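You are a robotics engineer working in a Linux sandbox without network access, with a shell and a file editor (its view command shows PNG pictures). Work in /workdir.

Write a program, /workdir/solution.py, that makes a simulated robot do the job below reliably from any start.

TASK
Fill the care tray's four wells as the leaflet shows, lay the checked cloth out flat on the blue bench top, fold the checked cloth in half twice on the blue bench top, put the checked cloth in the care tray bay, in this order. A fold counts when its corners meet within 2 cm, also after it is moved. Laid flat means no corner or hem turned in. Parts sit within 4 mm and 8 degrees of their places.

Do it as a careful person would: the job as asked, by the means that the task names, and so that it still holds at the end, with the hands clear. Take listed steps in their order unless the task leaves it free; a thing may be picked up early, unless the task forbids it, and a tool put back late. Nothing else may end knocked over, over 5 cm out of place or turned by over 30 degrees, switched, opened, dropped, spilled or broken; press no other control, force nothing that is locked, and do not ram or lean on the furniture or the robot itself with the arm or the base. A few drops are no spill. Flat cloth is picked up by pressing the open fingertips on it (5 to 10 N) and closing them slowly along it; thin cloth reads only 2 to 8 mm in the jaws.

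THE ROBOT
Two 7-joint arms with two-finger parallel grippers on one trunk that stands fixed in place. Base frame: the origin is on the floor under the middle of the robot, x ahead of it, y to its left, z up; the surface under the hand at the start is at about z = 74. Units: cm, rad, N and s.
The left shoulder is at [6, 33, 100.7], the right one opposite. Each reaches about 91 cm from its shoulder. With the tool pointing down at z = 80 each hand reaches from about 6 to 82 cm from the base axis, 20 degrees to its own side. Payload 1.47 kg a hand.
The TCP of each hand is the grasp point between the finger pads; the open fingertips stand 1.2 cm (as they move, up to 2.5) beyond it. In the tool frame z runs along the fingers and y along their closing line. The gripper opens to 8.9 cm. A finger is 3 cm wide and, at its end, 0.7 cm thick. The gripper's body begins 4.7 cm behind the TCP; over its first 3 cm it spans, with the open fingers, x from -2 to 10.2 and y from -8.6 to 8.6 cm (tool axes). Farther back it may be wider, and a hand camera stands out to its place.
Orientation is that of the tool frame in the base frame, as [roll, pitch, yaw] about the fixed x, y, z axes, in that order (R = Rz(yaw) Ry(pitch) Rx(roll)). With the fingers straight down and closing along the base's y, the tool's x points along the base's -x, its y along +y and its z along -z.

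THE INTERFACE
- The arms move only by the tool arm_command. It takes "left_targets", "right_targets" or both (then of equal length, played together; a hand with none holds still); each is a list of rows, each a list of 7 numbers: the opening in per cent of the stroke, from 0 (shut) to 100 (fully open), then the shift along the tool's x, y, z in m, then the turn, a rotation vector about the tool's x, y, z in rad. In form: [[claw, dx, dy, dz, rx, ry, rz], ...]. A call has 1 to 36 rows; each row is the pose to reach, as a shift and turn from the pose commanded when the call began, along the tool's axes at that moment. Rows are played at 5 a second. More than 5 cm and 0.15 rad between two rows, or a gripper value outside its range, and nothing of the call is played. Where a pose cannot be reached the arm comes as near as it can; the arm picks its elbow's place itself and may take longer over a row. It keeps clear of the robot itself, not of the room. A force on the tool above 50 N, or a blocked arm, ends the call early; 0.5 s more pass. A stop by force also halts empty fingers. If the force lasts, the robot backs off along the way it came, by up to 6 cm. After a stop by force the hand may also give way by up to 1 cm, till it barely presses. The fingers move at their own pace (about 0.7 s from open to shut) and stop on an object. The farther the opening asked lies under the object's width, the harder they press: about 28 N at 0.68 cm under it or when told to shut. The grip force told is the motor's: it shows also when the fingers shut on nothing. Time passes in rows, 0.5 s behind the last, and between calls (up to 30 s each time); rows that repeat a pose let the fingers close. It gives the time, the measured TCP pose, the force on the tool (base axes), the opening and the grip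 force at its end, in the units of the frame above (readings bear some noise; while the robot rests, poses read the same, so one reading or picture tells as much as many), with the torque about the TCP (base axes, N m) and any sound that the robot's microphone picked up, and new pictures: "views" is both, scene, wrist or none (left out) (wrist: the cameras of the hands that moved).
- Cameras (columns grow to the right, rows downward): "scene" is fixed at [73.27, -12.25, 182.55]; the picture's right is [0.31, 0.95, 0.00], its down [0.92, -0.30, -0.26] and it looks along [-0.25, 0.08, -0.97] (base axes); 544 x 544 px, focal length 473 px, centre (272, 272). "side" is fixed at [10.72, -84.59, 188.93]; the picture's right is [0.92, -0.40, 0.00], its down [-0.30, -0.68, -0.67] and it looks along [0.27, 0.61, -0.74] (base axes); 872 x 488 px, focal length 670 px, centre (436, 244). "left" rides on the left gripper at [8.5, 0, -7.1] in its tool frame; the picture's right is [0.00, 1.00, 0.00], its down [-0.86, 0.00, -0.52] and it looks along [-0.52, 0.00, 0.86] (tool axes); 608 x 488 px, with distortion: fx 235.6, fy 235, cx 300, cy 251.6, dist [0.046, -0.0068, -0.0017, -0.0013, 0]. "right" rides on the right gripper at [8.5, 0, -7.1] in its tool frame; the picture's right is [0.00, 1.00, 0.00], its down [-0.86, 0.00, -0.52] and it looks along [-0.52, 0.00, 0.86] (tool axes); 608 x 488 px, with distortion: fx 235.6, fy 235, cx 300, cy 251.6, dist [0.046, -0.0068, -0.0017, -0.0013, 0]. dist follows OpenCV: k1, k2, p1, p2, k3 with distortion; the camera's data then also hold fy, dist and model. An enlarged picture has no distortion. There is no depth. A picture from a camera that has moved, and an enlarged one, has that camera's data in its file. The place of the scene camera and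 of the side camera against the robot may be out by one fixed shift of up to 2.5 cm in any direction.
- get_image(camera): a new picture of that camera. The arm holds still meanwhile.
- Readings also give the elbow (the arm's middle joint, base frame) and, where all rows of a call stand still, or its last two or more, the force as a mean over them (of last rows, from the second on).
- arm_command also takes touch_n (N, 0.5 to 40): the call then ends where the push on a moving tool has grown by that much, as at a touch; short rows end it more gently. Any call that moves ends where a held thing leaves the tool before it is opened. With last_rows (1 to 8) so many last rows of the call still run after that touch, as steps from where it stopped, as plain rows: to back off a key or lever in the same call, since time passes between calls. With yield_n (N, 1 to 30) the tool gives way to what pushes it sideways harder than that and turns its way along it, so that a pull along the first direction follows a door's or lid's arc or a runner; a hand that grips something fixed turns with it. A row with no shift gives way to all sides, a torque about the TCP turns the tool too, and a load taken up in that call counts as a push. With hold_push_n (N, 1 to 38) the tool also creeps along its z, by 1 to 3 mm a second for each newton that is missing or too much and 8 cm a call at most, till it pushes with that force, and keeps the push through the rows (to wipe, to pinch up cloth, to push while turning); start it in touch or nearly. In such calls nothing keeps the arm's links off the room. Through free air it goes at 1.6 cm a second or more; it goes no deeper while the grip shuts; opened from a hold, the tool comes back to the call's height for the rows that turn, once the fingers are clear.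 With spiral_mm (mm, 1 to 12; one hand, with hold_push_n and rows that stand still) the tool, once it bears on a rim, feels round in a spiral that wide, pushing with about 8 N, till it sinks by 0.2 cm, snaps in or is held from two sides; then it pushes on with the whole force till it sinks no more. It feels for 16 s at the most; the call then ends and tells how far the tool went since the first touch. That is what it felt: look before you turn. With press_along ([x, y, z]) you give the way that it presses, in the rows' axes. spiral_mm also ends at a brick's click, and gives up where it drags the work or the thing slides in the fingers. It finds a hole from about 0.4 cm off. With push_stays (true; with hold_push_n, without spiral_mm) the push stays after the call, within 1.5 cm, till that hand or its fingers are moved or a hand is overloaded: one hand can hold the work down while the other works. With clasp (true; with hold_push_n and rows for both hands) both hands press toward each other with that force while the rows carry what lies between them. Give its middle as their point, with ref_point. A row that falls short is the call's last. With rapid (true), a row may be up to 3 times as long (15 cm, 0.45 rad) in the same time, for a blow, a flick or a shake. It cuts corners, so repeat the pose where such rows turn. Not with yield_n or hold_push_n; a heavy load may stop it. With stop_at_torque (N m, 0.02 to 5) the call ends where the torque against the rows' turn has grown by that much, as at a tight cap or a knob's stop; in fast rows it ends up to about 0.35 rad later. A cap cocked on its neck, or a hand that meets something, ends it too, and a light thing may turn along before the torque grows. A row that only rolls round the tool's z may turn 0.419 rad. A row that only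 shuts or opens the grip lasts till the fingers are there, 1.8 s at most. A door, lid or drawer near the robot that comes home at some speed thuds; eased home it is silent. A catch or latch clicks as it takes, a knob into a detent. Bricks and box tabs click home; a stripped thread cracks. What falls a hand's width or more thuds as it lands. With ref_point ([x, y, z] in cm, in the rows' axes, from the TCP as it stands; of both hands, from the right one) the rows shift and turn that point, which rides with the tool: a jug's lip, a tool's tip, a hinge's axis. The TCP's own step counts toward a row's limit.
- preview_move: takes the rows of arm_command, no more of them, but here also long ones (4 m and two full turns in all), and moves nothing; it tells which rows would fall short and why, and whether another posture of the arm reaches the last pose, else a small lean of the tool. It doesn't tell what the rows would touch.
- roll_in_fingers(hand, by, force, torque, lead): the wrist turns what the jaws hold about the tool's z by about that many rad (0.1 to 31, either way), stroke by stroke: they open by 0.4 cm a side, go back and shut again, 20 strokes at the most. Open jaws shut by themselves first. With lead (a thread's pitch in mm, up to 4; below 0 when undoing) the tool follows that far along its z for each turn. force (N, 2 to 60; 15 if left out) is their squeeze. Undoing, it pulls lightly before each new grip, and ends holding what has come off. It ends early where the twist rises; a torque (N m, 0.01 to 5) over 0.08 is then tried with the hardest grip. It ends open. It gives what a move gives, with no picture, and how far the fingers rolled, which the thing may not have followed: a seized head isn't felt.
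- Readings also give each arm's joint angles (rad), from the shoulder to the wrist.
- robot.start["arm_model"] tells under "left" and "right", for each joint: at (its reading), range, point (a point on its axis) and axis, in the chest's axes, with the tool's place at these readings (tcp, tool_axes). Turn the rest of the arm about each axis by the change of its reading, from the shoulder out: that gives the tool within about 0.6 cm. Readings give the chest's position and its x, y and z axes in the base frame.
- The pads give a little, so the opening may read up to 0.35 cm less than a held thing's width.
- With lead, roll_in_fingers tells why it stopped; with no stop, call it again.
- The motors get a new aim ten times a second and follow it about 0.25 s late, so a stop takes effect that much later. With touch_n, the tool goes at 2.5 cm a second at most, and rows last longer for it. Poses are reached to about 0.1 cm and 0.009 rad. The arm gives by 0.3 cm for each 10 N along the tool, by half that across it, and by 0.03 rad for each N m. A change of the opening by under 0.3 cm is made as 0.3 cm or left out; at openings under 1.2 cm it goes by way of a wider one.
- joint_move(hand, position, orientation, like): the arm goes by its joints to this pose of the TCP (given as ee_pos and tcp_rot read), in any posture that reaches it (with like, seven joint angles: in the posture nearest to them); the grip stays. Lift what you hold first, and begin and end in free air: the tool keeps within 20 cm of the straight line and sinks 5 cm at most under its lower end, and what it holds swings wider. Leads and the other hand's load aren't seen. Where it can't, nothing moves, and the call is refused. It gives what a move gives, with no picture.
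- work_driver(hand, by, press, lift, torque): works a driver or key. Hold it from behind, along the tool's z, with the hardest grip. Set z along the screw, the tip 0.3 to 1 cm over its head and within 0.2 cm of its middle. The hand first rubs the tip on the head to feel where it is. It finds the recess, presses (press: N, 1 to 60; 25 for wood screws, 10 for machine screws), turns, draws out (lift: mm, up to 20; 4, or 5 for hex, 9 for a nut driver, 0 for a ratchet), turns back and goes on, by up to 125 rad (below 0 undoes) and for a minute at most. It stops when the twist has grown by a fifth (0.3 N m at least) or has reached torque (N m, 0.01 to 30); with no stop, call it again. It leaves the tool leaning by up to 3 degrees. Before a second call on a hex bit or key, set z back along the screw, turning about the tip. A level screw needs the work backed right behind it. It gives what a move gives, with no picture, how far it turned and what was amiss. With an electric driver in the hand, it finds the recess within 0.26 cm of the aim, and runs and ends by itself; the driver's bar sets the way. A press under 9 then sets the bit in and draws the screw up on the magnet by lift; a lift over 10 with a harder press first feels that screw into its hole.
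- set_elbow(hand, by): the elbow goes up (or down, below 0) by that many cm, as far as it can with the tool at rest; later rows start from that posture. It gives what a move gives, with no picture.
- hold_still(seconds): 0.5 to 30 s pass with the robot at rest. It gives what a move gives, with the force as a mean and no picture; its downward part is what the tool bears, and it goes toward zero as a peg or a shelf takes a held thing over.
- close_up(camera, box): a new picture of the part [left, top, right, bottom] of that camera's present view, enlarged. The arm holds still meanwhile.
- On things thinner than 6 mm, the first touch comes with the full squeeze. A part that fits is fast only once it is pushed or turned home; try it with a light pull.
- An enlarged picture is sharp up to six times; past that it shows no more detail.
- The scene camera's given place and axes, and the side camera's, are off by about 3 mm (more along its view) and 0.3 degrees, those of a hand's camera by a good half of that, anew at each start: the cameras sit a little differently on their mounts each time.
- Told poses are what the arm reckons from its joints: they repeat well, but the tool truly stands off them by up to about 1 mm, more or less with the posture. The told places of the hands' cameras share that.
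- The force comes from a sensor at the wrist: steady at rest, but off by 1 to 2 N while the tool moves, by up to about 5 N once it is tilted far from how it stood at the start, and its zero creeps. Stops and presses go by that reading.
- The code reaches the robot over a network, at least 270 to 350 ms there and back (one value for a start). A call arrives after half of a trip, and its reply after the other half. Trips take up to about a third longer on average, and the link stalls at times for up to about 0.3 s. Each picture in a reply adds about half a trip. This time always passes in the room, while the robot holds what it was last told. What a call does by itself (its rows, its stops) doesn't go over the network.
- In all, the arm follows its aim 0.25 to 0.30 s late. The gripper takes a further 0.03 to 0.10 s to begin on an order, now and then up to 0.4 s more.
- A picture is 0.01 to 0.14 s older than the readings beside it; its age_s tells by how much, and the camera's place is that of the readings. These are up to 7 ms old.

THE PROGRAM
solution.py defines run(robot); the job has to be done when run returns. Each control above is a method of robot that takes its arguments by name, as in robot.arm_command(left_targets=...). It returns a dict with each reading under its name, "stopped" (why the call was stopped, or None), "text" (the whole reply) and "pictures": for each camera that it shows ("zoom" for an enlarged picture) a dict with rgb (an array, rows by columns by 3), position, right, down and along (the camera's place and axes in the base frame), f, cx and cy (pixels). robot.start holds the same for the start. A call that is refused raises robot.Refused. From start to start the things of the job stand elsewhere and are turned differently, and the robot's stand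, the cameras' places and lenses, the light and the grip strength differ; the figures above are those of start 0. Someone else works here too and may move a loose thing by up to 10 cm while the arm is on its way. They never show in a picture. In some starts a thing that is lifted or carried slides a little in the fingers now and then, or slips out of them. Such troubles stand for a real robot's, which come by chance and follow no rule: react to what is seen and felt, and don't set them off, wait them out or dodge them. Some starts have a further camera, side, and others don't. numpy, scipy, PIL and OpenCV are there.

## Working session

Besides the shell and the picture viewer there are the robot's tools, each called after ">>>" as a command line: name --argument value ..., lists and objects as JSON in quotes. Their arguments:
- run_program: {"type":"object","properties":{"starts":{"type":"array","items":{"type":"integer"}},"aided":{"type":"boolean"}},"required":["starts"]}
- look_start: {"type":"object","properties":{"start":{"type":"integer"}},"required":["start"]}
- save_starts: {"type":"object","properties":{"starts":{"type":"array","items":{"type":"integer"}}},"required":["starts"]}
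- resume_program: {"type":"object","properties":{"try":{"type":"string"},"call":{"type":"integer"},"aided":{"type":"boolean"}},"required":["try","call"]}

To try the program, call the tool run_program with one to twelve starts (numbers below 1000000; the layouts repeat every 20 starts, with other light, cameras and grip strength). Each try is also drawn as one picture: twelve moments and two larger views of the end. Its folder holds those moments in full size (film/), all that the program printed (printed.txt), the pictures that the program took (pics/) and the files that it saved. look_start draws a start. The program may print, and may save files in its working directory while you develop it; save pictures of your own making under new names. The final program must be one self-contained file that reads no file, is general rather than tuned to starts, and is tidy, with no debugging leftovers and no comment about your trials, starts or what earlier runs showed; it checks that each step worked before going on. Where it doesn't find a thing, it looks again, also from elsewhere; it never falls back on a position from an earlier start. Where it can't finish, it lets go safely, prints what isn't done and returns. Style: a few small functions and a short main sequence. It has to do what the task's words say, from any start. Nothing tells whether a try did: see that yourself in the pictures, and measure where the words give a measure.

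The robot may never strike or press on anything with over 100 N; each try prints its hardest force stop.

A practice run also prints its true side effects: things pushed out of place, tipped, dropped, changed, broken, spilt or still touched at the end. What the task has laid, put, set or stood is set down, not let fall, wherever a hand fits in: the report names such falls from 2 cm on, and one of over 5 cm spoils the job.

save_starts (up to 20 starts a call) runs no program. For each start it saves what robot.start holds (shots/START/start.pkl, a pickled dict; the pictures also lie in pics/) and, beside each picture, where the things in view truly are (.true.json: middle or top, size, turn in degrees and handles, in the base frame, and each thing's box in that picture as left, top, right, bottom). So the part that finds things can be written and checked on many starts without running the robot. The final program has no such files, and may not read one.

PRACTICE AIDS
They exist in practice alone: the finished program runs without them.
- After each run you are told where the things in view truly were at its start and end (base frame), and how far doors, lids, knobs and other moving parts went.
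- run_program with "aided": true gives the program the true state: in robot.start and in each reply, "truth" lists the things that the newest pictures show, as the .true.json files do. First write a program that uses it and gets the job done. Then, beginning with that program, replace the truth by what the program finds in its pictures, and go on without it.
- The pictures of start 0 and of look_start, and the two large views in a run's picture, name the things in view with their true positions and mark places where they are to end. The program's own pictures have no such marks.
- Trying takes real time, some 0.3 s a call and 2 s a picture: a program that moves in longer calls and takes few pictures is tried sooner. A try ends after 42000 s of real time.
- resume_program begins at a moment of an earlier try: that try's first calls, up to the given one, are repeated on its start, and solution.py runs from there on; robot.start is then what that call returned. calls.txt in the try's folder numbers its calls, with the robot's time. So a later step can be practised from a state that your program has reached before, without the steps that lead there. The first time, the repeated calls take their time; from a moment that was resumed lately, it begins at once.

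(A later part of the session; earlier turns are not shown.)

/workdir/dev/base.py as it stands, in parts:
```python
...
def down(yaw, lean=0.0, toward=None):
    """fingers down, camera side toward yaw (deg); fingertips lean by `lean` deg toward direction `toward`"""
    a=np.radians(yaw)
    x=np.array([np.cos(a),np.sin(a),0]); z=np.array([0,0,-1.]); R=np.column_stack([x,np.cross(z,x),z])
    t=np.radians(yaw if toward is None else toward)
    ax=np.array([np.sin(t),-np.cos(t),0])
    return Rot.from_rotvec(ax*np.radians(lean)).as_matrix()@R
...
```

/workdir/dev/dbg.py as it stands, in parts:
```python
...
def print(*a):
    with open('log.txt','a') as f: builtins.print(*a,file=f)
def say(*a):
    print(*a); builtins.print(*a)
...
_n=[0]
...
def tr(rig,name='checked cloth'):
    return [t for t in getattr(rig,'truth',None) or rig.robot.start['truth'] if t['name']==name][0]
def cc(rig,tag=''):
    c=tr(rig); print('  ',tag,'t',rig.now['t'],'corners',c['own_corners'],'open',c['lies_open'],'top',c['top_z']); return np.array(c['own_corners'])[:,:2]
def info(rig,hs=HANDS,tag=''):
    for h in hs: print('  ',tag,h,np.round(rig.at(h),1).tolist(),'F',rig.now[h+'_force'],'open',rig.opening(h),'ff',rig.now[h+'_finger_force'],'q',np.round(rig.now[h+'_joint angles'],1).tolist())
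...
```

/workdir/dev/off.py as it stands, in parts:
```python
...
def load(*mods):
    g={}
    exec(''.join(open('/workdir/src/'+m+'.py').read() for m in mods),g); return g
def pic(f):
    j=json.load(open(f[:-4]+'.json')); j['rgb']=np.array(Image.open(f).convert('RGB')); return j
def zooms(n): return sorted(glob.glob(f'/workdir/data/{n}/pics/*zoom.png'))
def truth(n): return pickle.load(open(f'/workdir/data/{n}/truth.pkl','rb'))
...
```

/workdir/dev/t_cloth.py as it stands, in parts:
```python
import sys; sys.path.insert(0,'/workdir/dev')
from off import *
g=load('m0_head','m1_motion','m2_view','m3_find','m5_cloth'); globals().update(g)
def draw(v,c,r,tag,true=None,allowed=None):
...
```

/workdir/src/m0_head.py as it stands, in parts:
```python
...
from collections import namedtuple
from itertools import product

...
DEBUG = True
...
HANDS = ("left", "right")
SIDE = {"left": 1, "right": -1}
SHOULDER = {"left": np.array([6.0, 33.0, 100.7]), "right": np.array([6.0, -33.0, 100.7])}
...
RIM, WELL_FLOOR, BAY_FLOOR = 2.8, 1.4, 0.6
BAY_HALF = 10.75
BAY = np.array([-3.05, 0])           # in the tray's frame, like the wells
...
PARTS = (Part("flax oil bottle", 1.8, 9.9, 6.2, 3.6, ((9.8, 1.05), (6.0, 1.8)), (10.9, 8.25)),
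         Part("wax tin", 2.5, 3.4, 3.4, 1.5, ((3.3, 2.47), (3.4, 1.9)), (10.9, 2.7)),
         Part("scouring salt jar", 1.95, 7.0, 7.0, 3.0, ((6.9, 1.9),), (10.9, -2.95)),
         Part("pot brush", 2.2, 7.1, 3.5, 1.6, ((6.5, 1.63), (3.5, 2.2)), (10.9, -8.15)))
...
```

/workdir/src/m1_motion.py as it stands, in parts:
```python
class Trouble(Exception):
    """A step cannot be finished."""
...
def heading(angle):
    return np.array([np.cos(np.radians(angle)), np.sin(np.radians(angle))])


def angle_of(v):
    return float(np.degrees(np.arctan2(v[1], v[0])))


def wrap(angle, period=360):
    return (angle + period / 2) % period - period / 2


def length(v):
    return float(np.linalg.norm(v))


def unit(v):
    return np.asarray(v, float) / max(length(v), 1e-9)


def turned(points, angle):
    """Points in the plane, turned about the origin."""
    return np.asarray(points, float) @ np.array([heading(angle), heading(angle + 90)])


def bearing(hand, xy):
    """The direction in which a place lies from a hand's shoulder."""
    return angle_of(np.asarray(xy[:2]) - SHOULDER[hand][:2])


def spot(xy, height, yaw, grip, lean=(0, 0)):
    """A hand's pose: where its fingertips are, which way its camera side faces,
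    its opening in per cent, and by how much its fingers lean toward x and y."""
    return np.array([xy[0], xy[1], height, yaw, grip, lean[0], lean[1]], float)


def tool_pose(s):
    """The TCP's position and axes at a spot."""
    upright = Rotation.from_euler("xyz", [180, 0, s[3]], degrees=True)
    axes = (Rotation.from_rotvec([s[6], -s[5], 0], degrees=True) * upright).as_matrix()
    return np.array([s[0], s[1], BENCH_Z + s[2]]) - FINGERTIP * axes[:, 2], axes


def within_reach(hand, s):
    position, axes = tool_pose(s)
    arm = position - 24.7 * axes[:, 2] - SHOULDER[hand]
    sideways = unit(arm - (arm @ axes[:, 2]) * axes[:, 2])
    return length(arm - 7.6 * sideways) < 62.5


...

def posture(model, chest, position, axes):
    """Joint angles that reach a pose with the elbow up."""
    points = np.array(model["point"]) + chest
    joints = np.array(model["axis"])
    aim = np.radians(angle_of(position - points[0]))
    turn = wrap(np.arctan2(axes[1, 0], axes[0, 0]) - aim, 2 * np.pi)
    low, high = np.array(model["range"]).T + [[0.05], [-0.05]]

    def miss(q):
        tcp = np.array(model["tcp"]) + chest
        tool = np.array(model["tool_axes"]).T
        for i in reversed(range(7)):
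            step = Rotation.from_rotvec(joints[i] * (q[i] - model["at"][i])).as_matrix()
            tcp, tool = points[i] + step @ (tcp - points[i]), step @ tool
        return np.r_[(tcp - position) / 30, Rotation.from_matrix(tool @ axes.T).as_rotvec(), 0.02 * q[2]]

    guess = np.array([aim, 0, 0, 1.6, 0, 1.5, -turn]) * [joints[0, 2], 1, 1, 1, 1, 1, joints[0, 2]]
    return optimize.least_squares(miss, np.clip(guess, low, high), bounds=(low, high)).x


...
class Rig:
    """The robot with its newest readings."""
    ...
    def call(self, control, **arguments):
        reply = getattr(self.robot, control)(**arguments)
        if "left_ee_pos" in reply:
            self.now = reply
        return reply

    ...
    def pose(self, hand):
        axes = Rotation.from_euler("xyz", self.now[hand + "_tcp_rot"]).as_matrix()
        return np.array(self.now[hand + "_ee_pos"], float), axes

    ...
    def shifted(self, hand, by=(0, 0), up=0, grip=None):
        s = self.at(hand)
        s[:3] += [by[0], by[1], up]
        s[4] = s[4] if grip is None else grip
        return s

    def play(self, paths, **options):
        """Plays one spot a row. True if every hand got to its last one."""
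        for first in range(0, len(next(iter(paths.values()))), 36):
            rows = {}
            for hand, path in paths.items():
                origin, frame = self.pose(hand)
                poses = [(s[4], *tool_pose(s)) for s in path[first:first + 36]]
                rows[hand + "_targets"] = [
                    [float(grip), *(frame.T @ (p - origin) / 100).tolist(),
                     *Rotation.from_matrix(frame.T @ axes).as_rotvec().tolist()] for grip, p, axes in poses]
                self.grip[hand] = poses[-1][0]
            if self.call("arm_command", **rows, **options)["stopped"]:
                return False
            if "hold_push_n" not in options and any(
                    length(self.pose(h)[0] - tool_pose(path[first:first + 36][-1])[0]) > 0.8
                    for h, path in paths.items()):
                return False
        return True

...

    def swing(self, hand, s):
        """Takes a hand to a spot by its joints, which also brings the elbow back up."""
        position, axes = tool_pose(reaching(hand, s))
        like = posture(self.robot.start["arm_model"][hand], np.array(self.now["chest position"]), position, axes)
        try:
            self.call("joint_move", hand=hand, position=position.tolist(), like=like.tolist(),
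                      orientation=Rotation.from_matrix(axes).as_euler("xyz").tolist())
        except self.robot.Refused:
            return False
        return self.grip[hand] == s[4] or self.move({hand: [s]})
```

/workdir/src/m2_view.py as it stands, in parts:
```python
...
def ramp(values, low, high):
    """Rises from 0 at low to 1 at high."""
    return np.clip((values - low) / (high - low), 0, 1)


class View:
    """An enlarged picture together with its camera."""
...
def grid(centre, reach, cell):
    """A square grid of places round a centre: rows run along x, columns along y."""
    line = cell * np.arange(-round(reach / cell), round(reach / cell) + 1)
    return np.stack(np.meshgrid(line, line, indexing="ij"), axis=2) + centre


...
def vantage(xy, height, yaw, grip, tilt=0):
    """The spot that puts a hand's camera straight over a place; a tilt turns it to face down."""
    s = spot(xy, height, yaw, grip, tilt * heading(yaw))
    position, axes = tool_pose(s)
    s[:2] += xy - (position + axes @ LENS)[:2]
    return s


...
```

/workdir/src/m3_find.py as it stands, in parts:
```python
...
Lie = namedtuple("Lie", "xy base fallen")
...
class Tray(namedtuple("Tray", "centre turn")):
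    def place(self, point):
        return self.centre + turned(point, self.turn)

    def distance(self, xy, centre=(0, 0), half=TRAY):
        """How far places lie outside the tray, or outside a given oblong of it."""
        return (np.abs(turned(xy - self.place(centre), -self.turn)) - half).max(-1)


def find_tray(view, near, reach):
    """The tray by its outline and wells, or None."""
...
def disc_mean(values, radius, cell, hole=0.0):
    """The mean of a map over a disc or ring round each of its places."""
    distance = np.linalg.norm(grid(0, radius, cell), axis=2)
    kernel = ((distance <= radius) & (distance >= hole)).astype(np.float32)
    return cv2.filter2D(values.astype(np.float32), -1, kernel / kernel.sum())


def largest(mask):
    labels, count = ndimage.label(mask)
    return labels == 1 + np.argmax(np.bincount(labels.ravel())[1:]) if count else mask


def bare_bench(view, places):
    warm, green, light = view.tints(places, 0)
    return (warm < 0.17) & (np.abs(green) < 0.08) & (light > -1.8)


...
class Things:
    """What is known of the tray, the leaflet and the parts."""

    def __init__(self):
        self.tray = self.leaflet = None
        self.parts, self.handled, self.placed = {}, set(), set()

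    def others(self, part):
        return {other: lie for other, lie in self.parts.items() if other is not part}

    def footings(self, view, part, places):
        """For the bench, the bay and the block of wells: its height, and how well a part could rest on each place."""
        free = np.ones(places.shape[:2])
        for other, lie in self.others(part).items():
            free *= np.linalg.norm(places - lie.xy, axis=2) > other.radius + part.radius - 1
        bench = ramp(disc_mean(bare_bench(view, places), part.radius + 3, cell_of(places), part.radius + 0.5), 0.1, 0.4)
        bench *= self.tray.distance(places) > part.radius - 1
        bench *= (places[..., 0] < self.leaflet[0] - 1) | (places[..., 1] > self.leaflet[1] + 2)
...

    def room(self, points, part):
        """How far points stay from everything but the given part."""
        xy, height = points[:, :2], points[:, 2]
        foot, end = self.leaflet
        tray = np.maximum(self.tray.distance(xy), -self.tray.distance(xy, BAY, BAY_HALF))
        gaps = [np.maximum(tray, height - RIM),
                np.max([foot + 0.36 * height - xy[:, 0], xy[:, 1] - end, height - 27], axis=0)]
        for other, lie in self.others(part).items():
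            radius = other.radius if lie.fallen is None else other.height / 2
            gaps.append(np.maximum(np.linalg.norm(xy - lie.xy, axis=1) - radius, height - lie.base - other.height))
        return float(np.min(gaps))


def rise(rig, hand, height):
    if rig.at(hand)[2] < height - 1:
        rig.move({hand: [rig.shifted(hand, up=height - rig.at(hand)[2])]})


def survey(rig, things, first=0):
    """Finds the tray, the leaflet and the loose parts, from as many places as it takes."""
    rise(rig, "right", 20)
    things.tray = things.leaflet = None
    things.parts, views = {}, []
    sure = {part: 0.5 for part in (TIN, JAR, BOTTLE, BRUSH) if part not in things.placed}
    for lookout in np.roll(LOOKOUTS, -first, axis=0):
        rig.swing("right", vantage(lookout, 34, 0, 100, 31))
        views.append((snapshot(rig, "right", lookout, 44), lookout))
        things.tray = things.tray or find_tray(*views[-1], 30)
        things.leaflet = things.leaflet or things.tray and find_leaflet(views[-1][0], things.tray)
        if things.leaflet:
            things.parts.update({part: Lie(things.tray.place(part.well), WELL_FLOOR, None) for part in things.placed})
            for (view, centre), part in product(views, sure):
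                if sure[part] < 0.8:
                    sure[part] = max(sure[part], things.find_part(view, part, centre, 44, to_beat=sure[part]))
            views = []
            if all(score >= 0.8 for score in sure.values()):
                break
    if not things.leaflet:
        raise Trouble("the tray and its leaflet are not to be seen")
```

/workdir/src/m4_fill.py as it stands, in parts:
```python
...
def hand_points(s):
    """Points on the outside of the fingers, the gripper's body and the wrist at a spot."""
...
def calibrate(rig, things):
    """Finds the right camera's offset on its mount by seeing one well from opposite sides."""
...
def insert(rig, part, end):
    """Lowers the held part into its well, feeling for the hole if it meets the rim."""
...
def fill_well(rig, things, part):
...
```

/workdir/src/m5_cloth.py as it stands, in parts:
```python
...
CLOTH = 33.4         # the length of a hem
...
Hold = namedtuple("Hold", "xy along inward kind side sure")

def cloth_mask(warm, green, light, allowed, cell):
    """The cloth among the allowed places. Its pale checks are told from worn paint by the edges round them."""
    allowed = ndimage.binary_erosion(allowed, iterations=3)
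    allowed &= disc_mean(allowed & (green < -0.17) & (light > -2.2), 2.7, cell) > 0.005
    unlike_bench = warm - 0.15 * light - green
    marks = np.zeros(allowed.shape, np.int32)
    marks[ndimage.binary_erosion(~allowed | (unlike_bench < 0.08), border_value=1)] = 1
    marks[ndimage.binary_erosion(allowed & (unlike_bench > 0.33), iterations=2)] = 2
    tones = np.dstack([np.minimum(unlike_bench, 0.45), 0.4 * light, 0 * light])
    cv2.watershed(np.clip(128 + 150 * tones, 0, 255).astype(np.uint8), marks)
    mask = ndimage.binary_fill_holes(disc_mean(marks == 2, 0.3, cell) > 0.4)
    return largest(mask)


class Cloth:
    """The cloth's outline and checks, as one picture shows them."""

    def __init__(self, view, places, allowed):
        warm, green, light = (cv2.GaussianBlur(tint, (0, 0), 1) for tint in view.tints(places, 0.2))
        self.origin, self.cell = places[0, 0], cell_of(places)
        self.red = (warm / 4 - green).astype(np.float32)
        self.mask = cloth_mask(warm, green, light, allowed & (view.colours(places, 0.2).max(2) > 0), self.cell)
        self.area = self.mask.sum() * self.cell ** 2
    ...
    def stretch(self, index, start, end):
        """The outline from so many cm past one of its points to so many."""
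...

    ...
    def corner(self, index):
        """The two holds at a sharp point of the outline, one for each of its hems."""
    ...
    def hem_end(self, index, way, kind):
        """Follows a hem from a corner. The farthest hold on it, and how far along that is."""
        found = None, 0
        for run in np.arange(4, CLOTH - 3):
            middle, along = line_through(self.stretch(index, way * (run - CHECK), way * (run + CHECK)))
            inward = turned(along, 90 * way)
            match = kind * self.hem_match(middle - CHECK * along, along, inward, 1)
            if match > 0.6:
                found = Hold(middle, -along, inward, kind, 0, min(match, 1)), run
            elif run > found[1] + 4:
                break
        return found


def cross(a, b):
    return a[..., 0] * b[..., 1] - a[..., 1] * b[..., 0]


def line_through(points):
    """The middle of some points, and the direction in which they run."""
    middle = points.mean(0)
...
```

View /workdir/view/a.png

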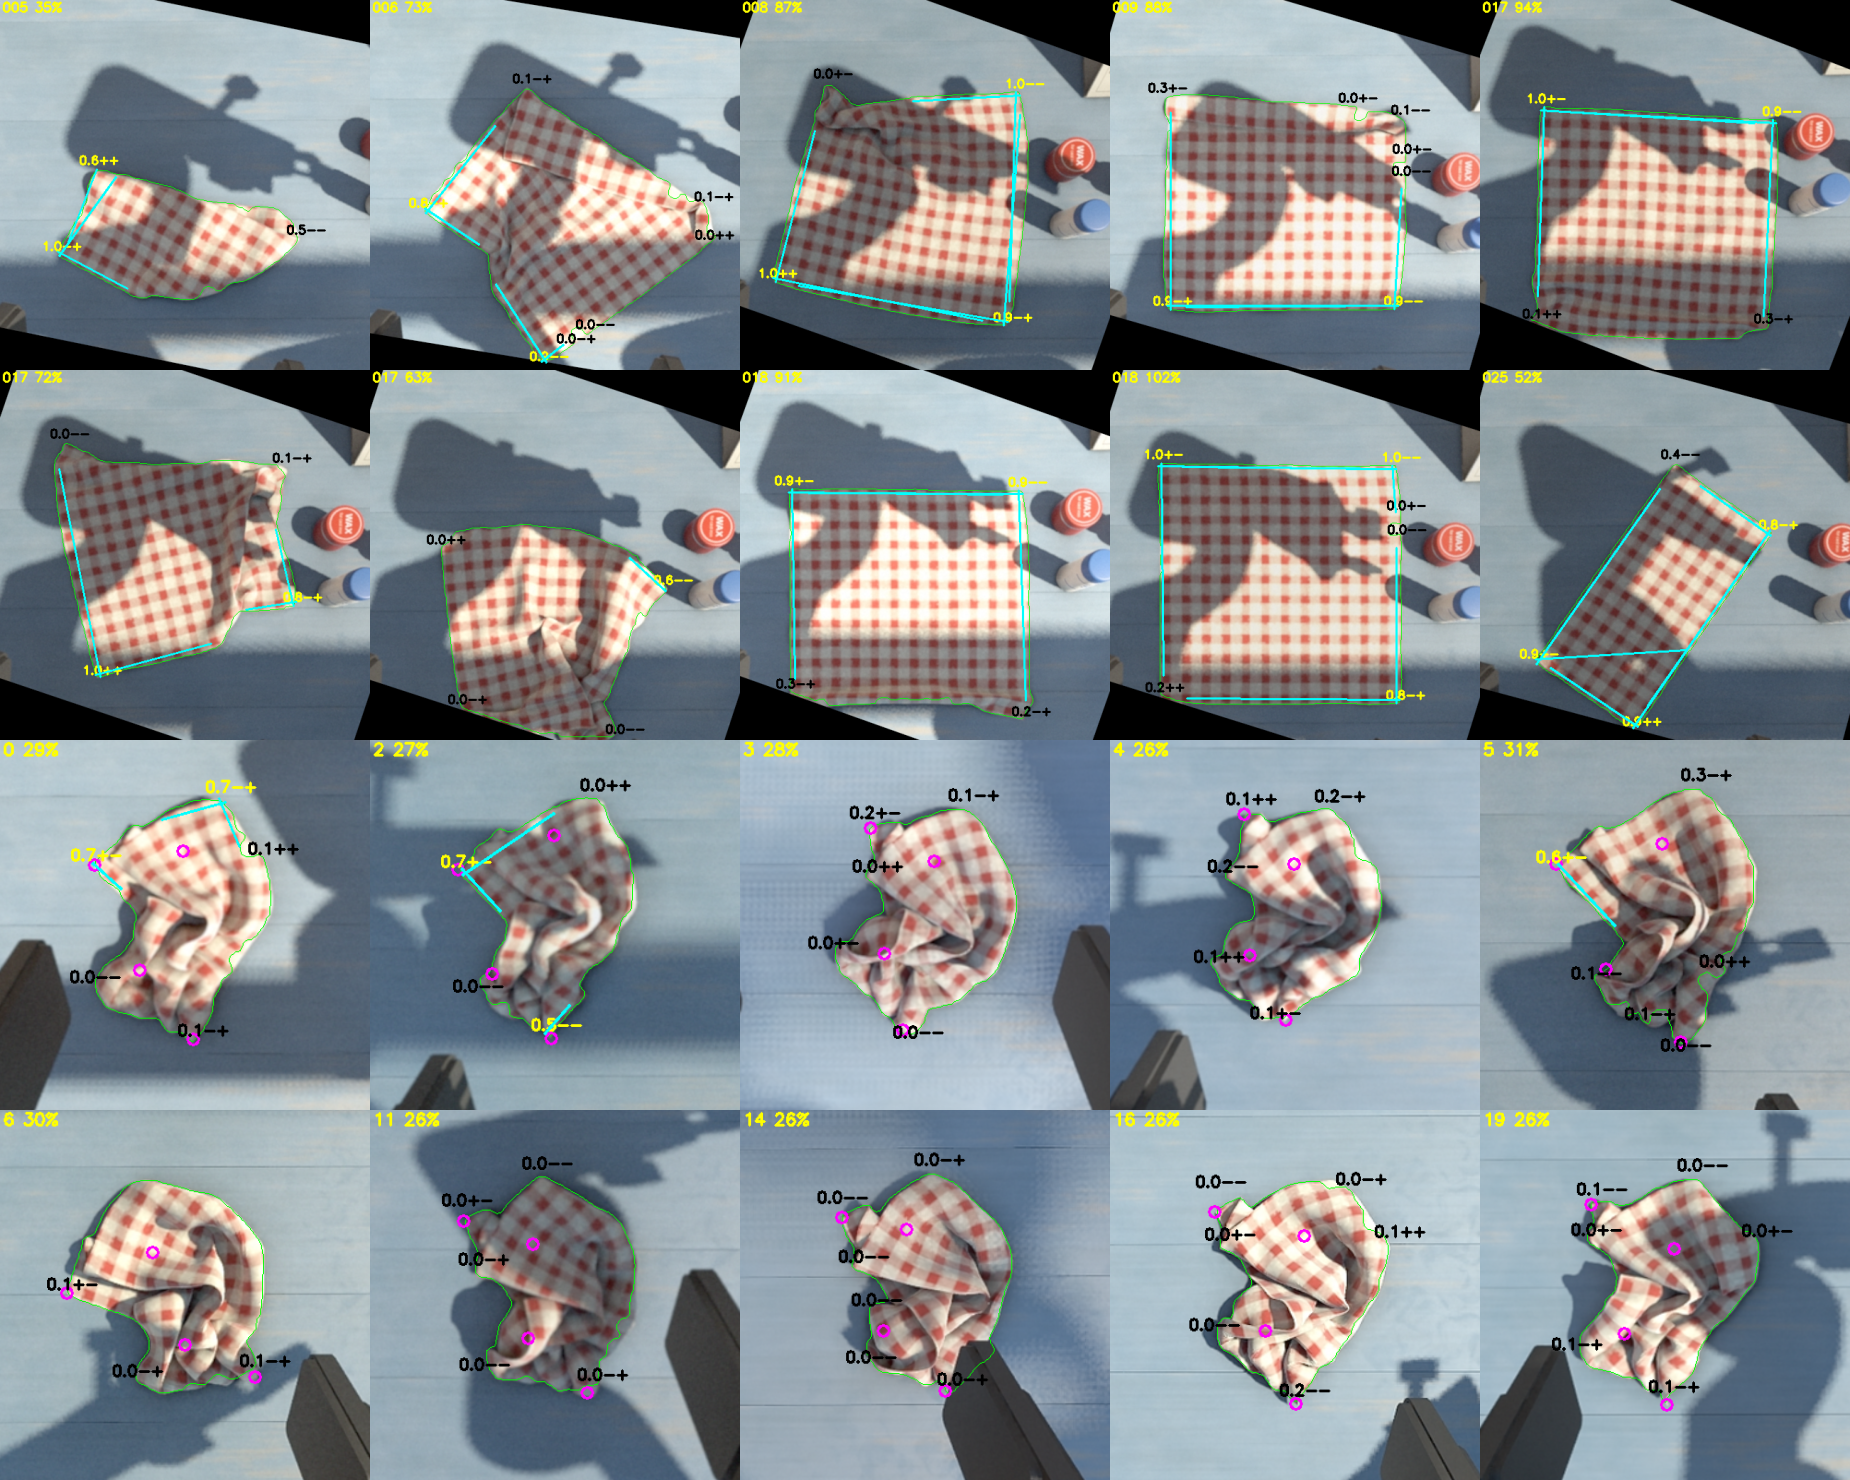

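```bash
cd /workdir; python3 - <<'E'
p='src/m5_cloth.py'; s=open(p).read()
a=s.index('def cloth_mask'); b=s.index('class Cloth:')
s=s[:a]+'''def cloth_mask(warm, green, light, allowed, cell):
    """The cloth among the allowed places. Its pale checks are told from worn paint by the edges round them."""
    allowed = ndimage.binary_erosion(allowed, iterations=3)
    bench = allowed & (warm - 0.15 * light - green < 0.08)
    allowed &= disc_mean(allowed & (green < -0.17) & (light > -2.2), 2.7, cell) > 0.005
    glare = np.maximum(light - np.percentile(light[bench], 97), 0) if bench.any() else 0
    unlike_bench = warm - 0.15 * light - green + 0.6 * glare * (warm > 0.1)
    marks = np.zeros(allowed.shape, np.int32)
    marks[ndimage.binary_erosion(~allowed | (unlike_bench < 0.08), border_value=1)] = 1
    marks[ndimage.binary_erosion(allowed & (unlike_bench > 0.33), iterations=2)] = 2
    tones = np.dstack([np.minimum(unlike_bench, 0.45), 0.4 * light, 0 * light])
    cv2.watershed(np.clip(128 + 150 * tones, 0, 255).astype(np.uint8), marks)
    mask = largest(disc_mean(marks == 2, 0.3, cell) > 0.4)
    return ndimage.binary_fill_holes(disc_mean(disc_mean(mask, 1, cell) > 0.001, 1, cell) > 0.999)


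'''+s[b:]
s=s.replace('''def cross(a, b):''','''    def oblong(self):
        """The corners of the four straight sides that fit the outline, and how far each is from the cloth."""
        box = cv2.boxPoints(cv2.minAreaRect(self.outline.astype(np.float32))).astype(float)
        sides = []
        for a, b in zip(box, np.roll(box, -1, axis=0)):
            share, off = (self.outline - a) @ (b - a) / length(b - a) ** 2, np.abs(cross(self.outline - a, unit(b - a)))
            near = (np.abs(share - 0.5) < 0.42) & (off < 2.5)
            sides.append(line_through(self.outline[near]) if near.sum() > 20 else (a, unit(b - a)))
        corners = np.array([a + u * cross(b - a, v) / cross(u, v) for (a, u), (b, v) in zip(sides[-1:] + sides, sides)])
        return corners, np.linalg.norm(self.outline[:, None] - corners, axis=2).min(0)


def cross(a, b):''').replace('''        return found


    def oblong''','''        return found

    def oblong''')
open(p,'w').write(s)

p='src/m1_motion.py'; s=open(p).read()
a=s.index('def within_reach'); b=s.index('def posture')
s=s[:a]+'''def reach_left(hand, s, shifts=np.zeros((1, 2))):
    """How much of the arm's reach is to spare at a spot, for each of some shifts of it."""
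    position, axes = tool_pose(s)
    arm = position + np.c_[shifts, np.zeros(len(shifts))] - 24.7 * axes[:, 2] - SHOULDER[hand]
    sideways = arm - np.outer(arm @ axes[:, 2], axes[:, 2])
    return 62.5 - np.linalg.norm(arm - 7.6 * sideways / np.linalg.norm(sideways, axis=1, keepdims=True), axis=1)


def reaching(hand, s):
    """The spot with its fingers leaning outward as far as the arm's reach needs."""
    s = s.copy()
    for _ in range(50):
        if reach_left(hand, s)[0] > 0:
            break
        s[5:] += heading(bearing(hand, s))
    return s


'''+s[b:]
a=s.index('    def play('); b=s.index('    def swing(')
s=s[:a]+'''    def rows(self, paths):
        """Paths of spots as the robot takes them: as shifts and turns from where each hand is."""
        rows = {}
        for hand, path in paths.items():
            origin, frame = self.pose(hand)
            rows[hand + "_targets"] = [
                [float(grip), *(frame.T @ (position - origin) / 100).tolist(),
                 *Rotation.from_matrix(frame.T @ axes).as_rotvec().tolist()]
                for grip, position, axes in ((s[4], *tool_pose(s)) for s in path)]
        return rows

    def play(self, paths, **options):
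        """Plays one spot a row. True if every hand got to its last one."""
        for first in range(0, len(next(iter(paths.values()))), 36):
            piece = {hand: path[first:first + 36] for hand, path in paths.items()}
            self.grip.update({hand: path[-1][4] for hand, path in piece.items()})
            if self.call("arm_command", **self.rows(piece), **options)["stopped"]:
                return False
            if "hold_push_n" not in options and any(
                    length(self.pose(hand)[0] - tool_pose(path[-1])[0]) > 0.8 for hand, path in piece.items()):
                return False
        return True

    def paths(self, ways, step, turn):
        """Fills in between each hand's spots, keeping the hands in step with each other."""
        last = {hand: self.at(hand) for hand in ways}
        paths = {hand: [] for hand in ways}
        for targets in zip(*ways.values()):
            goal = {hand: reaching(hand, s) for hand, s in zip(ways, targets)}
            count = 1
            for hand, s in goal.items():
                s[3] = bearing(hand, s) + wrap(s[3] - bearing(hand, s))
                change = s - last[hand]
                count = max(count, length(change[:3]) / step, (abs(change[3]) + length(change[5:])) / turn)
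            shares = np.linspace(0, 1, int(np.ceil(count)) + 1)[1:]
            for hand, s in goal.items():
                paths[hand] += [last[hand] + share * (s - last[hand]) for share in shares]
            last = goal
        return paths

    def move(self, ways, step=4.0, rest=0, **options):
        """Takes each hand through its list of spots."""
        return self.play({hand: path + path[-1:] * rest for hand, path in self.paths(ways, step, 7.5).items()}, **options)

    def can_move(self, ways):
        try:
            reply = self.call("preview_move", **self.rows(self.paths(ways, 40, 60)))
        except self.robot.Refused as e:
            if DEBUG: print('   preview refused', str(e)[:150])
            return False
        if DEBUG: print('   preview', reply['text'][:260].replace('\\n', ' '))
        return not any("short" in name for name in reply)

'''+s[b:]
open(p,'w').write(s)

p='src/m3_find.py'; s=open(p).read()
s=s.replace('''        self.parts, self.handled, self.placed = {}, set(), set()
''','''        self.parts, self.handled, self.placed = {}, set(), set()
        self.near_edge, self.left_edge = np.inf, -np.inf

    def note_bench(self, view, centre):
        """Widens the known part of the bench by what a picture shows of it."""
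        places = grid(centre, 44, 0.4)
        bare = largest(ndimage.binary_opening(bare_bench(view, places), np.ones((4, 4))))
        if bare.any():
            x, y = np.where(bare, places[..., 0], np.inf).min(0), np.where(bare, places[..., 1], -np.inf).max(1)
            self.near_edge = min(self.near_edge, np.percentile(x[np.isfinite(x)], 25))
            self.left_edge = max(self.left_edge, np.percentile(y[np.isfinite(y)], 75))
''').replace('"""What is known of the tray, the leaflet and the parts."""','"""What is known of the bench, the tray, the leaflet and the parts."""')
a=s.index('    def room('); b=s.index('def rise(')
s=s[:a]+'''    def room(self, points, part=None):
        """How far each set of points stays from everything but the given part."""
        xy, height = points[..., :2], points[..., 2]
        foot, end = self.leaflet
        tray = np.maximum(self.tray.distance(xy), -self.tray.distance(xy, BAY, BAY_HALF))
        gaps = [np.maximum(tray, height - RIM),
                np.max([foot + 0.36 * height - xy[..., 0], xy[..., 1] - end, height - 27], axis=0)]
        for other, lie in self.others(part).items():
            radius = other.radius if lie.fallen is None else other.height / 2
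            gaps.append(np.maximum(np.linalg.norm(xy - lie.xy, axis=-1) - radius, height - lie.base - other.height))
        return np.min(gaps, axis=(0, -1))

    def free_bench(self, xy):
        """How far places lie within the free part of the bench."""
        foot, end = self.leaflet
        return np.min([xy[..., 0] - self.near_edge, self.left_edge - xy[..., 1], self.tray.distance(xy),
                       xy[..., 1] - self.tray.centre[1], np.maximum(foot - xy[..., 0], xy[..., 1] - end)], axis=0)


'''+s[b:]
s=s.replace('''        things.tray = things.tray or find_tray(*views[-1], 30)
''','''        things.note_bench(*views[-1])
        things.tray = things.tray or find_tray(*views[-1], 30)
''')
open(p,'w').write(s)
E
cat > src/m6_spread.py <<'E'


# ---------------------------------------------------------------- handling the cloth

PARKED = {"left": spot((30, 52), 25, 40, 45), "right": spot((38, -42), 25, -15, 45)}
HEM_INSET, SIDE_INSET = 3.2, 1.7     # where a corner is pinched

# Where a hand pinches, which way from there is to lead when the cloth is laid, and the jaws' opening.
Pinch = namedtuple("Pinch", "xy facing opening")

# A way to lay held cloth down. The course is that of the fingertips: how far ahead of the laid cloth's middle,
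# how high, and how far the wrist leads. The cloth then covers the bench from back to front, and that far each side.
Laying = namedtuple("Laying", "course back front side")
BY_TIP = Laying(((-23, 47, 0), (-23, 45, 0), (22, 3, 0), (24, 0.6, 0)), -22, 27, 15)
BY_HEM = Laying(((-23.5, 35, 0), (-23.5, 32, 0), (-10.5, 24, 0), (10.5, 4, 0), (13.5, 3, 0), (13.5, 0.4, 0)), -23, 17, 17)
FOLDING = Laying(((-15, 20, 0), (-15, 17, 0), (-7, 12.5, 10), (4, 2.3, 25), (7, 1.3, 25)), -10, 9, 17)


def park(rig, hand):
    if length(rig.at(hand)[:3] - PARKED[hand][:3]) > 3:
        rise(rig, hand, 18)
        rig.swing(hand, PARKED[hand]) or rig.move({hand: [PARKED[hand]]})


def look_at_cloth(rig, things, expected):
    """The cloth as seen from over its middle. The search begins where it is expected."""
    for centre in (expected, *np.array([(52., 35), (55, 5), (35, 25), (70, 25), (50, 55)])):
        for _ in range(3):
            hand, other = HANDS[::-1] if length(centre - SHOULDER["right"][:2]) < 78 else HANDS
            park(rig, other)
            rise(rig, hand, 18)
            outward = bearing(hand, centre)
            rig.swing(hand, vantage(centre - 9 * heading(outward), 35, outward, 100, 31))
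            view, places = snapshot(rig, hand, centre, 32), grid(centre, 32, 0.1)
            things.note_bench(view, centre)
            cloth = Cloth(view, places, things.tray.distance(places) > 0)
            if cloth.area < 50:
                break
            if length(cloth.centre - centre) < 7:
                if DEBUG: show(rig, cloth)
                return cloth
            centre = cloth.centre
    raise Trouble("the cloth is not to be seen")


def winding(hand, way):
    """How far the wrist winds up along a way whose yaws run on without a jump."""
    turns = np.array([s[3] - bearing(hand, s) for s in way])
    return np.abs(turns - turns[0] + wrap(turns[0])).max()


def best_middle(things, laying, courses, direction):
    """Where to lay the cloth for the most room and reach to spare, and a merit for that place."""
    home = np.array([48, max(things.tray.centre[1] + 42, 4)])
    middles = grid(home + [6, 4], 20, 1).reshape(-1, 2)
    widths = (laying.side, 2) if laying is BY_TIP else (laying.side, laying.side)
    cover = [(ahead, way * side) for way in (-1, 1) for ahead, side in
             ((laying.back, widths[1]), (0, widths[0]), (laying.front, widths[1]))]
    margins = [things.free_bench(middles[:, None] + turned(cover, direction)).min(1) - 1]
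    for hand, s in ((hand, s) for hand, course in courses.items() for s in course[1:]):
        leaning = s.copy()
        leaning[5:] += (8 if s[2] < 5 else 30) * heading(bearing(hand, s[:2] + home))
        margins.append(0.6 * reach_left(hand, leaning, middles))
        margins.append(things.room(hand_points(s) + np.c_[middles, np.zeros(len(middles))][:, None]) - 1)
    merits = np.minimum(np.min(margins, axis=0), 2) - 0.03 * np.linalg.norm(middles - home, axis=1)
    return middles[np.argmax(merits)], merits.max()


def plans(things, pinches, laying, directions, width=0):
    """Ways for the hands to pinch the cloth and lay it toward each of some directions, the best first."""
    found = []
    facing = angle_of(sum(heading(pinch.facing) for pinch in pinches.values()))
    across = 0
    if len(pinches) == 2:
        pair = angle_of(pinches["left"].xy - pinches["right"].xy)
        across = np.sign(wrap(facing - pair)) * -1
        facing = pair - 90 * across
    for rank, direction in enumerate(directions(across)):
        def at(hand, ahead, height, lead, half=width / 2):
            yaw = facing + wrap(direction - facing) + 90 * across * SIDE[hand]
            return spot(turned((ahead, half * across * SIDE[hand]), direction), height, yaw, 0, -lead * heading(direction))

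        courses = {hand: [at(hand, *point) for point in laying.course] for hand in pinches}
        middle, merit = best_middle(things, laying, courses, direction)
        ways = {}
        for hand, (xy, own, opening) in pinches.items():
            yaw = facing + 90 * across * SIDE[hand]
            top, span = laying.course[0][1], np.ptp([p.xy @ heading(facing + 90) for p in pinches.values()])
            way = np.array([spot(xy, 16, yaw + wrap(own - facing), opening), spot(xy, 0.5, yaw + wrap(own - facing), opening),
                            spot(xy, 4, yaw + wrap(own - facing), 0), spot(xy, top, yaw, 0),
                            at(hand, *laying.course[0], min(span, width) / 2), *courses[hand]])
            way[4:, :2] += middle
            if winding(hand, way) > (160 if across else 90):
                way[:, 3] += 180
                merit -= 0.5 * abs(across)
            ways[hand] = way
        if all(winding(hand, way) < 168 for hand, way in ways.items()):
            found.append((merit - 0.15 * rank, ways, middle, direction))
    return sorted(found, key=lambda plan: -plan[0])


def pinch_up(rig, spots):
    """Presses the open fingertips on the cloth and closes them along it. True if each hand then holds some."""
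    if not rig.move({hand: [s] for hand, s in spots.items()}):
        return False
    spots = {hand: reaching(hand, s) for hand, s in spots.items()}
    opening = max(s[4] for s in spots.values())
    grips = [opening] * 3 + list(np.arange(opening - 7, 14, -7)) + [0] * 4
    rig.play({hand: [np.r_[s[:4], grip, s[5:]] for grip in grips] for hand, s in spots.items()}, hold_push_n=6)
    rig.move({hand: [rig.shifted(hand, up=0.3)] for hand in spots}, rest=2)
    if DEBUG: info(rig, spots, 'pinch')
    return holding(rig, spots)


def holding(rig, hands):
    return all(rig.opening(hand) > 0.08 for hand in hands)


def let_go(rig, hands, opening=45):
    rig.move({hand: [rig.shifted(hand, grip=opening)] for hand in hands}, rest=1)
    rig.move({hand: [rig.shifted(hand, -8 * rig.pose(hand)[1][:2, 2], 8)] for hand in hands}, step=2)


def put_down(rig, ways):
    """Lays whatever still hangs from the hands on the bench, along the rest of their ways if they can."""
    if not rig.move({hand: way[-2:] for hand, way in ways.items()}, step=2):
        for hand in ways:
            rig.move({hand: [rig.shifted(hand, up=1.5 - rig.at(hand)[2])]}, step=2)
    let_go(rig, ways)


def relay(rig, choices, release=45):
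    """Pinches the cloth, lifts it and lays it down, by the first plan that the arms can follow.

    Returns whether all went as planned, where the cloth now is, and the direction in which it was laid."""
    for merit, ways, middle, direction in choices[:6]:
        if rig.can_move(ways):
            break
    else:
        return False, None, None
    if DEBUG: print('  plan merit %.1f' % merit, middle, direction, {h: np.round(w[[1, 4, -1]][:, [0, 1, 3]]).tolist() for h, w in ways.items()})

    def follow(stage, **options):
        return rig.move({hand: way[stage] for hand, way in ways.items()}, **options) and holding(rig, ways)

    rig.move({hand: way[:1] for hand, way in ways.items()})
    if not pinch_up(rig, {hand: way[1] for hand, way in ways.items()}):
        let_go(rig, ways)
        return False, np.mean([way[1, :2] for way in ways.values()], axis=0), None
    done = follow(slice(2, 5), step=3)
    if done and len(ways) == 2 and not follow(slice(5, 6), step=0.5, touch_n=5):
        slack = {hand: 0.7 * unit(way[4, :2] - way[5, :2]) + rig.at(hand)[:2] - way[5, :2] for hand, way in ways.items()}
        if DEBUG: print('  taut', slack)
        for hand, way in ways.items():
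            way[5:, :2] += slack[hand]
    done = done and follow(slice(6, 7), step=3, rest=3)
    if DEBUG: cc(rig, 'hang'); info(rig, ways)
    done = done and follow(slice(7, None), step=2)
    if done:
        let_go(rig, ways, release)
    else:
        put_down(rig, ways)
    return done, middle, direction


def hem_pinch(hold):
    return Pinch(hold.xy + HEM_INSET * hold.inward + SIDE_INSET * abs(hold.side) * hold.along, angle_of(-hold.inward), 45)


def hem_holds(cloth):
    """Pairs of holds on one hem with their merit and the length of hem between the pinches, the best first."""
    corners = [(index, cloth.corner(index)) for index, _ in cloth.tips()]
    corners = [(index, holds) for index, holds in corners if holds[0].sure > 0.55]
    pairs = []
    for a, b in combinations([hold for _, holds in corners for hold in holds], 2):
        join = unit(b.xy - a.xy)
        fit = min(a.along @ join, -b.along @ join)
        if a.kind == b.kind and a.side != b.side and fit > 0 and 20 < length(b.xy - a.xy) < CLOTH + 1.5:
            same_face = cross(a.along, a.inward) * cross(b.along, b.inward) < 0
            pairs.append((1 + a.sure + b.sure + fit - 2 * (not same_face), a, b, CLOTH - 2 * SIDE_INSET - 0.2))
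    for index, holds in corners:
        for way, hold in zip((1, -1), holds):
            end, run = cloth.hem_end(index, way, hold.kind)
            if end and length(end.xy - hold.xy) > 17:
                pairs.append((hold.sure + run / CLOTH, hold, end, run - SIDE_INSET))
    return sorted(pairs, key=lambda pair: -pair[0])


def for_hands(a, b):
    """Shares two pinches out between the hands, by which lies more to the left."""
    return dict(zip(HANDS, sorted((a, b), key=lambda pinch: -pinch.xy[1])))


def reachable(things, pinches):
    return all(reach_left(hand, spot(p.xy, 0, 0, 0, 18 * heading(bearing(hand, p.xy))))[0] > 0
               and things.free_bench(p.xy) > 1.5 for hand, p in pinches.items())


def hem_plans(things, a, b, width):
    pinches = for_hands(hem_pinch(a), hem_pinch(b))
    if not reachable(things, pinches):
        return []
    return plans(things, pinches, BY_HEM, lambda across: np.array([90, 75, 105, 60, 120]) - 90 * across, width)


def tip_plans(things, cloth, tried):
    """Plans to lift the cloth by a sharp point of its outline, a true corner if one shows."""
    tips = []
    for index, angle in cloth.tips():
        xy = cloth.outline[index]
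        inward = unit(cloth.stretch(index, -4, 4).mean(0) - xy)
        merit = 2 * ramp(cloth.corner(index)[0].sure, 0.5, 0.9) - angle / 100 - 0.02 * xy[0]
        tips.append((merit - 2 * sum(length(xy - old) < 5 for old in tried), Pinch(xy + 2.8 * inward, angle_of(-inward), 50)))
    for _, pinch in sorted(tips, key=lambda tip: -tip[0]):
        for hand in HANDS:
            if reachable(things, {hand: pinch}):
                yield plans(things, {hand: pinch}, BY_TIP, lambda _: (90, 65, 115, 270, 245, 295))


def wipe(rig, a, b, distance=6):
    """Presses on two corners and draws the cloth their way, which pulls the pleats at its other end flat."""
    pinches = for_hands(hem_pinch(a), hem_pinch(b))
    pair = angle_of(pinches["left"].xy - pinches["right"].xy)
    outward = -unit(a.inward + b.inward)
    starts = {hand: spot(p.xy + 0.5 * outward, 0.4, pair + 90 - 90 * SIDE[hand], 45) for hand, p in pinches.items()}
    if rig.move({hand: [s + [0, 0, 14, 0, 0, 0, 0], s] for hand, s in starts.items()}):
        pulls = {hand: np.r_[distance * outward + 0.5 * heading(s[3]), 0, 0, 0, 0, 0] for hand, s in starts.items()}
        rig.play({hand: [reaching(hand, s + share * pulls[hand]) for share in (0, 0, 0, 0.15, 0.3, 0.5, 0.7, 0.85, 1, 1)]
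                  for hand, s in starts.items()}, hold_push_n=4)
        if DEBUG: info(rig, starts, 'wipe')
    rig.move({hand: [rig.shifted(hand, up=8)] for hand in starts}, step=3)
    return distance * outward


def sides_of(corners):
    return np.linalg.norm(corners - np.roll(corners, -1, axis=0), axis=1)


def lies_flat(cloth):
    corners, gaps = cloth.oblong()
    return cloth.area > 0.97 * CLOTH ** 2 and sides_of(corners).min() > CLOTH - 0.8 and gaps.max() < 0.9


def spread(rig, things, expected):
    """Lifts and lays the cloth, by a tip at first and by a hem once one shows, till it lies flat."""
    laid_toward, tried = None, []
    for _ in range(ROUNDS):
        cloth = look_at_cloth(rig, things, expected)
        if lies_flat(cloth):
            return cloth
        pairs = hem_holds(cloth)
        trailing = [(a, b) for _, a, b, _ in pairs if b.side and laid_toward is not None
                    and a.inward @ heading(laid_toward) > 0.8 and cloth.area > 0.86 * CLOTH ** 2]
        if trailing:
            if DEBUG: say('WIPE')
            expected, laid_toward = cloth.centre + wipe(rig, *trailing[0]), None
            continue
        for choices in chain((hem_plans(things, *pair[1:]) for pair in pairs), tip_plans(things, cloth, tried)):
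            done, expected, direction = relay(rig, choices)
            if expected is not None:
                if DEBUG: say('LAID' if done else 'FAILED', list(choices[0][1]), direction)
                laid_toward = direction if done and len(choices[0][1]) == 2 else None
                tried = tried + [way[1, :2] for way in choices[0][1].values()] if direction is None else []
                break
        else:
            raise Trouble("the cloth lies where it cannot be picked up")
    raise Trouble("the cloth does not lie flat")
E
sed -i 's/from itertools import product/from itertools import chain, combinations, product/' src/m0_head.py
cat >> dev/dbg.py <<'E'
def show(rig,cloth):
    import pickle
    try: t=tr(rig); k=np.array(t['own_corners']); op=t['lies_open']
    except Exception: k=np.zeros((4,3)); op=None
    c,g=cloth.oblong()
    print('LOOK call',_n[0],'t',rig.now['t'],'area %.0f'%(100*cloth.area/CLOTH**2),'true',op,k.tolist(),'sides',sides_of(c).round(1),'gaps',g.round(1))
    builtins.print('look %d t=%d area %.0f true %s'%(_n[0],rig.now['t'],100*cloth.area/CLOTH**2,op),end=' ')
    _looks.append(dict(call=_n[0],true=k,pic=_last[0],centre=cloth.centre,op=op)); pickle.dump(_looks,open('looks.pkl','wb'))
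_looks=[]; _last=[None]
_snap=snapshot
def snapshot(*a,**k):
    _last[0]=v=_snap(*a,**k); _last[0]=dict(v.__dict__,rgb=v.rgb.astype('u1')); return v
E
cat > dev/g1.py <<'E'
ROUNDS=6
def run(robot):
    rig=Rig(robot); things=Things()
    park(rig,'left')
    try:
        survey(rig,things); calibrate(rig,things)
        for part in PARTS: fill_well(rig,things,part)
        say('filled',_n[0],rig.now['t'],'near',things.near_edge,'lens',rig.lens_error['right'].round(2).tolist(),things.tray,things.leaflet)
        spread(rig,things,np.array([52,35.])); say('FLAT')
    except Trouble as e: say('TROUBLE',e)
E
python3 dev/t_cloth.py
cat > dev/t_plan.py <<'E'
import sys,time; sys.path.insert(0,'/workdir/dev')
from off import *
g=load('m0_head','m1_motion','m2_view','m3_find','m4_fill','m5_cloth','m6_spread'); globals().update(g)
def world(bx,by):
    th=Things(); th.tray=Tray(np.array([bx-16.4,by-33.]),0); th.leaflet=(bx+12.5,by-4); th.near_edge=bx-34.5; th.left_edge=by+62
    th.parts={p:Lie(th.tray.place(p.well),WELL_FLOOR,None) for p in PARTS}; return th
for n in range(20):
    T=truth(n); z=zooms(n); th=Things(); th.note_bench(View(pic(z[0])),np.array([52,-25.])); a=th.near_edge; v=View(pic(z[1])); th.note_bench(v,v.eye[:2])
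    b=T['blue bench top']; b=b.get('centre',b.get('top')); print(n,'%.1f %.1f %.1f'%(a-b[0]+34.5,th.near_edge-b[0]+34.5,th.left_edge-b[1]-62),end=' | ')
print()
for bx,by in ((53,5),(53,-10),(68,10),(73,0)):
    th=world(bx,by); t0=time.time()
    def rep(tag,P):
        if not P: print(bx,by,tag,'NONE'); return
        m,w,mid,d=P[0]; print(bx,by,tag,len(P),'%.1f'%m,mid,d,{h:[int(length(reaching(h,s)[5:])) for s in w[h][3:]]+[round(w[h][1,3]),round(w[h][-1,3])] for h in w})
    rep('tip',plans(th,{'left':Pinch(np.array([45,30.]),180,50)},BY_TIP,lambda _:(90,65,115,270,245,295)))
    for f in (0,180,120,60):
        c=np.array([bx-12,by+10.]); a,b=[Hold(c+turned((16.7,s*16.7),f),turned((0,-s),f),-heading(f),1,s,1) for s in (1,-1)]
        rep('hem %d'%f,hem_plans(th,a,b,29.8))
    print(time.time()-t0)
E
python3 dev/t_plan.py
```

```text
0 -0.9 -0.9 0.6 | 1 -0.5 -0.5 0.6 | 2 -0.1 -0.2 0.4 | 3 0.1 -0.4 0.8 | 4 -0.3 -0.3 0.4 | 5 0.1 -0.7 0.5 | 6 0.0 -0.3 0.4 | 7 -0.3 -0.7 0.4 | 8 -0.5 -0.5 0.1 | 9 -0.7 -0.7 0.2 | 10 -0.7 -0.7 0.6 | 11 -0.1 -0.1 0.4 | 12 0.3 -0.1 0.4 | 13 -0.7 -0.7 -0.1 | 14 0.5 -0.3 0.2 | 15 -0.3 -0.3 0.4 | 16 -0.7 -0.7 0.2 | 17 -0.9 -0.9 0.4 | 18 -0.9 -0.9 -0.0 | 19 -0.7 -0.7 -0.0 | 
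53 5 tip 6 2.0 [48. 14.] 90 {'left': [0, 17, 17, 14, 0, 0, 360, 270]}
53 5 hem 0 5 1.9 [45. 14.] 0.0 {'left': [0, 0, 0, 0, 0, 0, 0, 0, 90, 90], 'right': [0, 0, 0, 0, 0, 0, 0, 0, -90, -90]}
53 5 hem 180 5 1.8 [44. 21.] 180.0 {'left': [0, 5, 5, 2, 0, 0, 0, 0, 90, 90], 'right': [0, 24, 24, 21, 0, 0, 0, 0, 270, 270]}
53 5 hem 120 5 1.3 [44. 21.] 180.0 {'left': [0, 5, 5, 2, 0, 0, 0, 0, 30, 90], 'right': [0, 24, 24, 21, 0, 0, 0, 0, 390, 450]}
53 5 hem 60 5 1.9 [45. 14.] 0.0 {'left': [0, 0, 0, 0, 0, 0, 0, 0, 150, 90], 'right': [30, 0, 0, 0, 0, 0, 0, 0, -30, -90]}
6.25728964805603
53 -10 tip 6 2.0 [47  5] 90 {'left': [0, 26, 26, 24, 0, 0, 360, 270]}
53 -10 hem 0 5 1.9 [47  6] 0.0 {'left': [0, 0, 0, 0, 0, 0, 0, 0, 90, 90], 'right': [0, 0, 0, 0, 0, 0, 0, 0, -90, -90]}
53 -10 hem 180 5 1.9 [48  6] 180.0 {'left': [0, 14, 14, 10, 0, 0, 0, 0, 90, 90], 'right': [0, 18, 18, 15, 0, 0, 0, 0, 270, 270]}
53 -10 hem 120 5 1.4 [48  6] 180.0 {'left': [0, 14, 14, 10, 0, 0, 0, 0, 30, 90], 'right': [0, 18, 18, 15, 0, 0, 0, 0, 390, 450]}
53 -10 hem 60 5 1.4 [47  6] 0.0 {'left': [0, 0, 0, 0, 0, 0, 0, 0, 330, 270], 'right': [12, 0, 0, 0, 0, 0, 0, 0, -30, -90]}
6.305124521255493
68 10 tip 6 1.9 [52. 19.] 90 {'left': [0, 17, 17, 14, 0, 0, 360, 270]}
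68 10 hem 0 5 0.3 [60.  8.] 0.0 {'left': [7, 0, 0, 0, 0, 0, 0, 0, 90, 90], 'right': [26, 0, 0, 0, 0, 0, 5, 5, -90, -90]}
68 10 hem 180 5 0.8 [53.  8.] 180.0 {'left': [0, 22, 22, 18, 0, 0, 0, 0, 90, 90], 'right': [0, 29, 29, 26, 0, 0, 0, 0, 270, 270]}
68 10 hem 120 5 0.3 [53.  8.] 180.0 {'left': [0, 22, 22, 18, 0, 0, 0, 0, 30, 90], 'right': [10, 29, 29, 26, 0, 0, 0, 0, 390, 450]}
68 10 hem 60 NONE
4.774019241333008
73 0 tip 6 1.7 [57. 16.] 90 {'left': [0, 25, 25, 23, 0, 0, 360, 270]}
73 0 hem 0 5 -0.4 [63.  3.] 0.0 {'left': [17, 0, 0, 0, 0, 0, 5, 5, 90, 90], 'right': [27, 0, 0, 0, 0, 2, 7, 7, -90, -90]}
73 0 hem 180 5 -0.1 [57.  0.] 180.0 {'left': [0, 31, 31, 28, 0, 0, 0, 0, 90, 90], 'right': [0, 31, 31, 28, 0, 0, 0, 0, 270, 270]}
73 0 hem 120 5 -0.6 [57.  0.] 180.0 {'left': [5, 31, 31, 28, 0, 0, 0, 0, 30, 90], 'right': [0, 31, 31, 28, 0, 0, 0, 0, 390, 450]}
73 0 hem 60 NONE
4.7980639934539795
```

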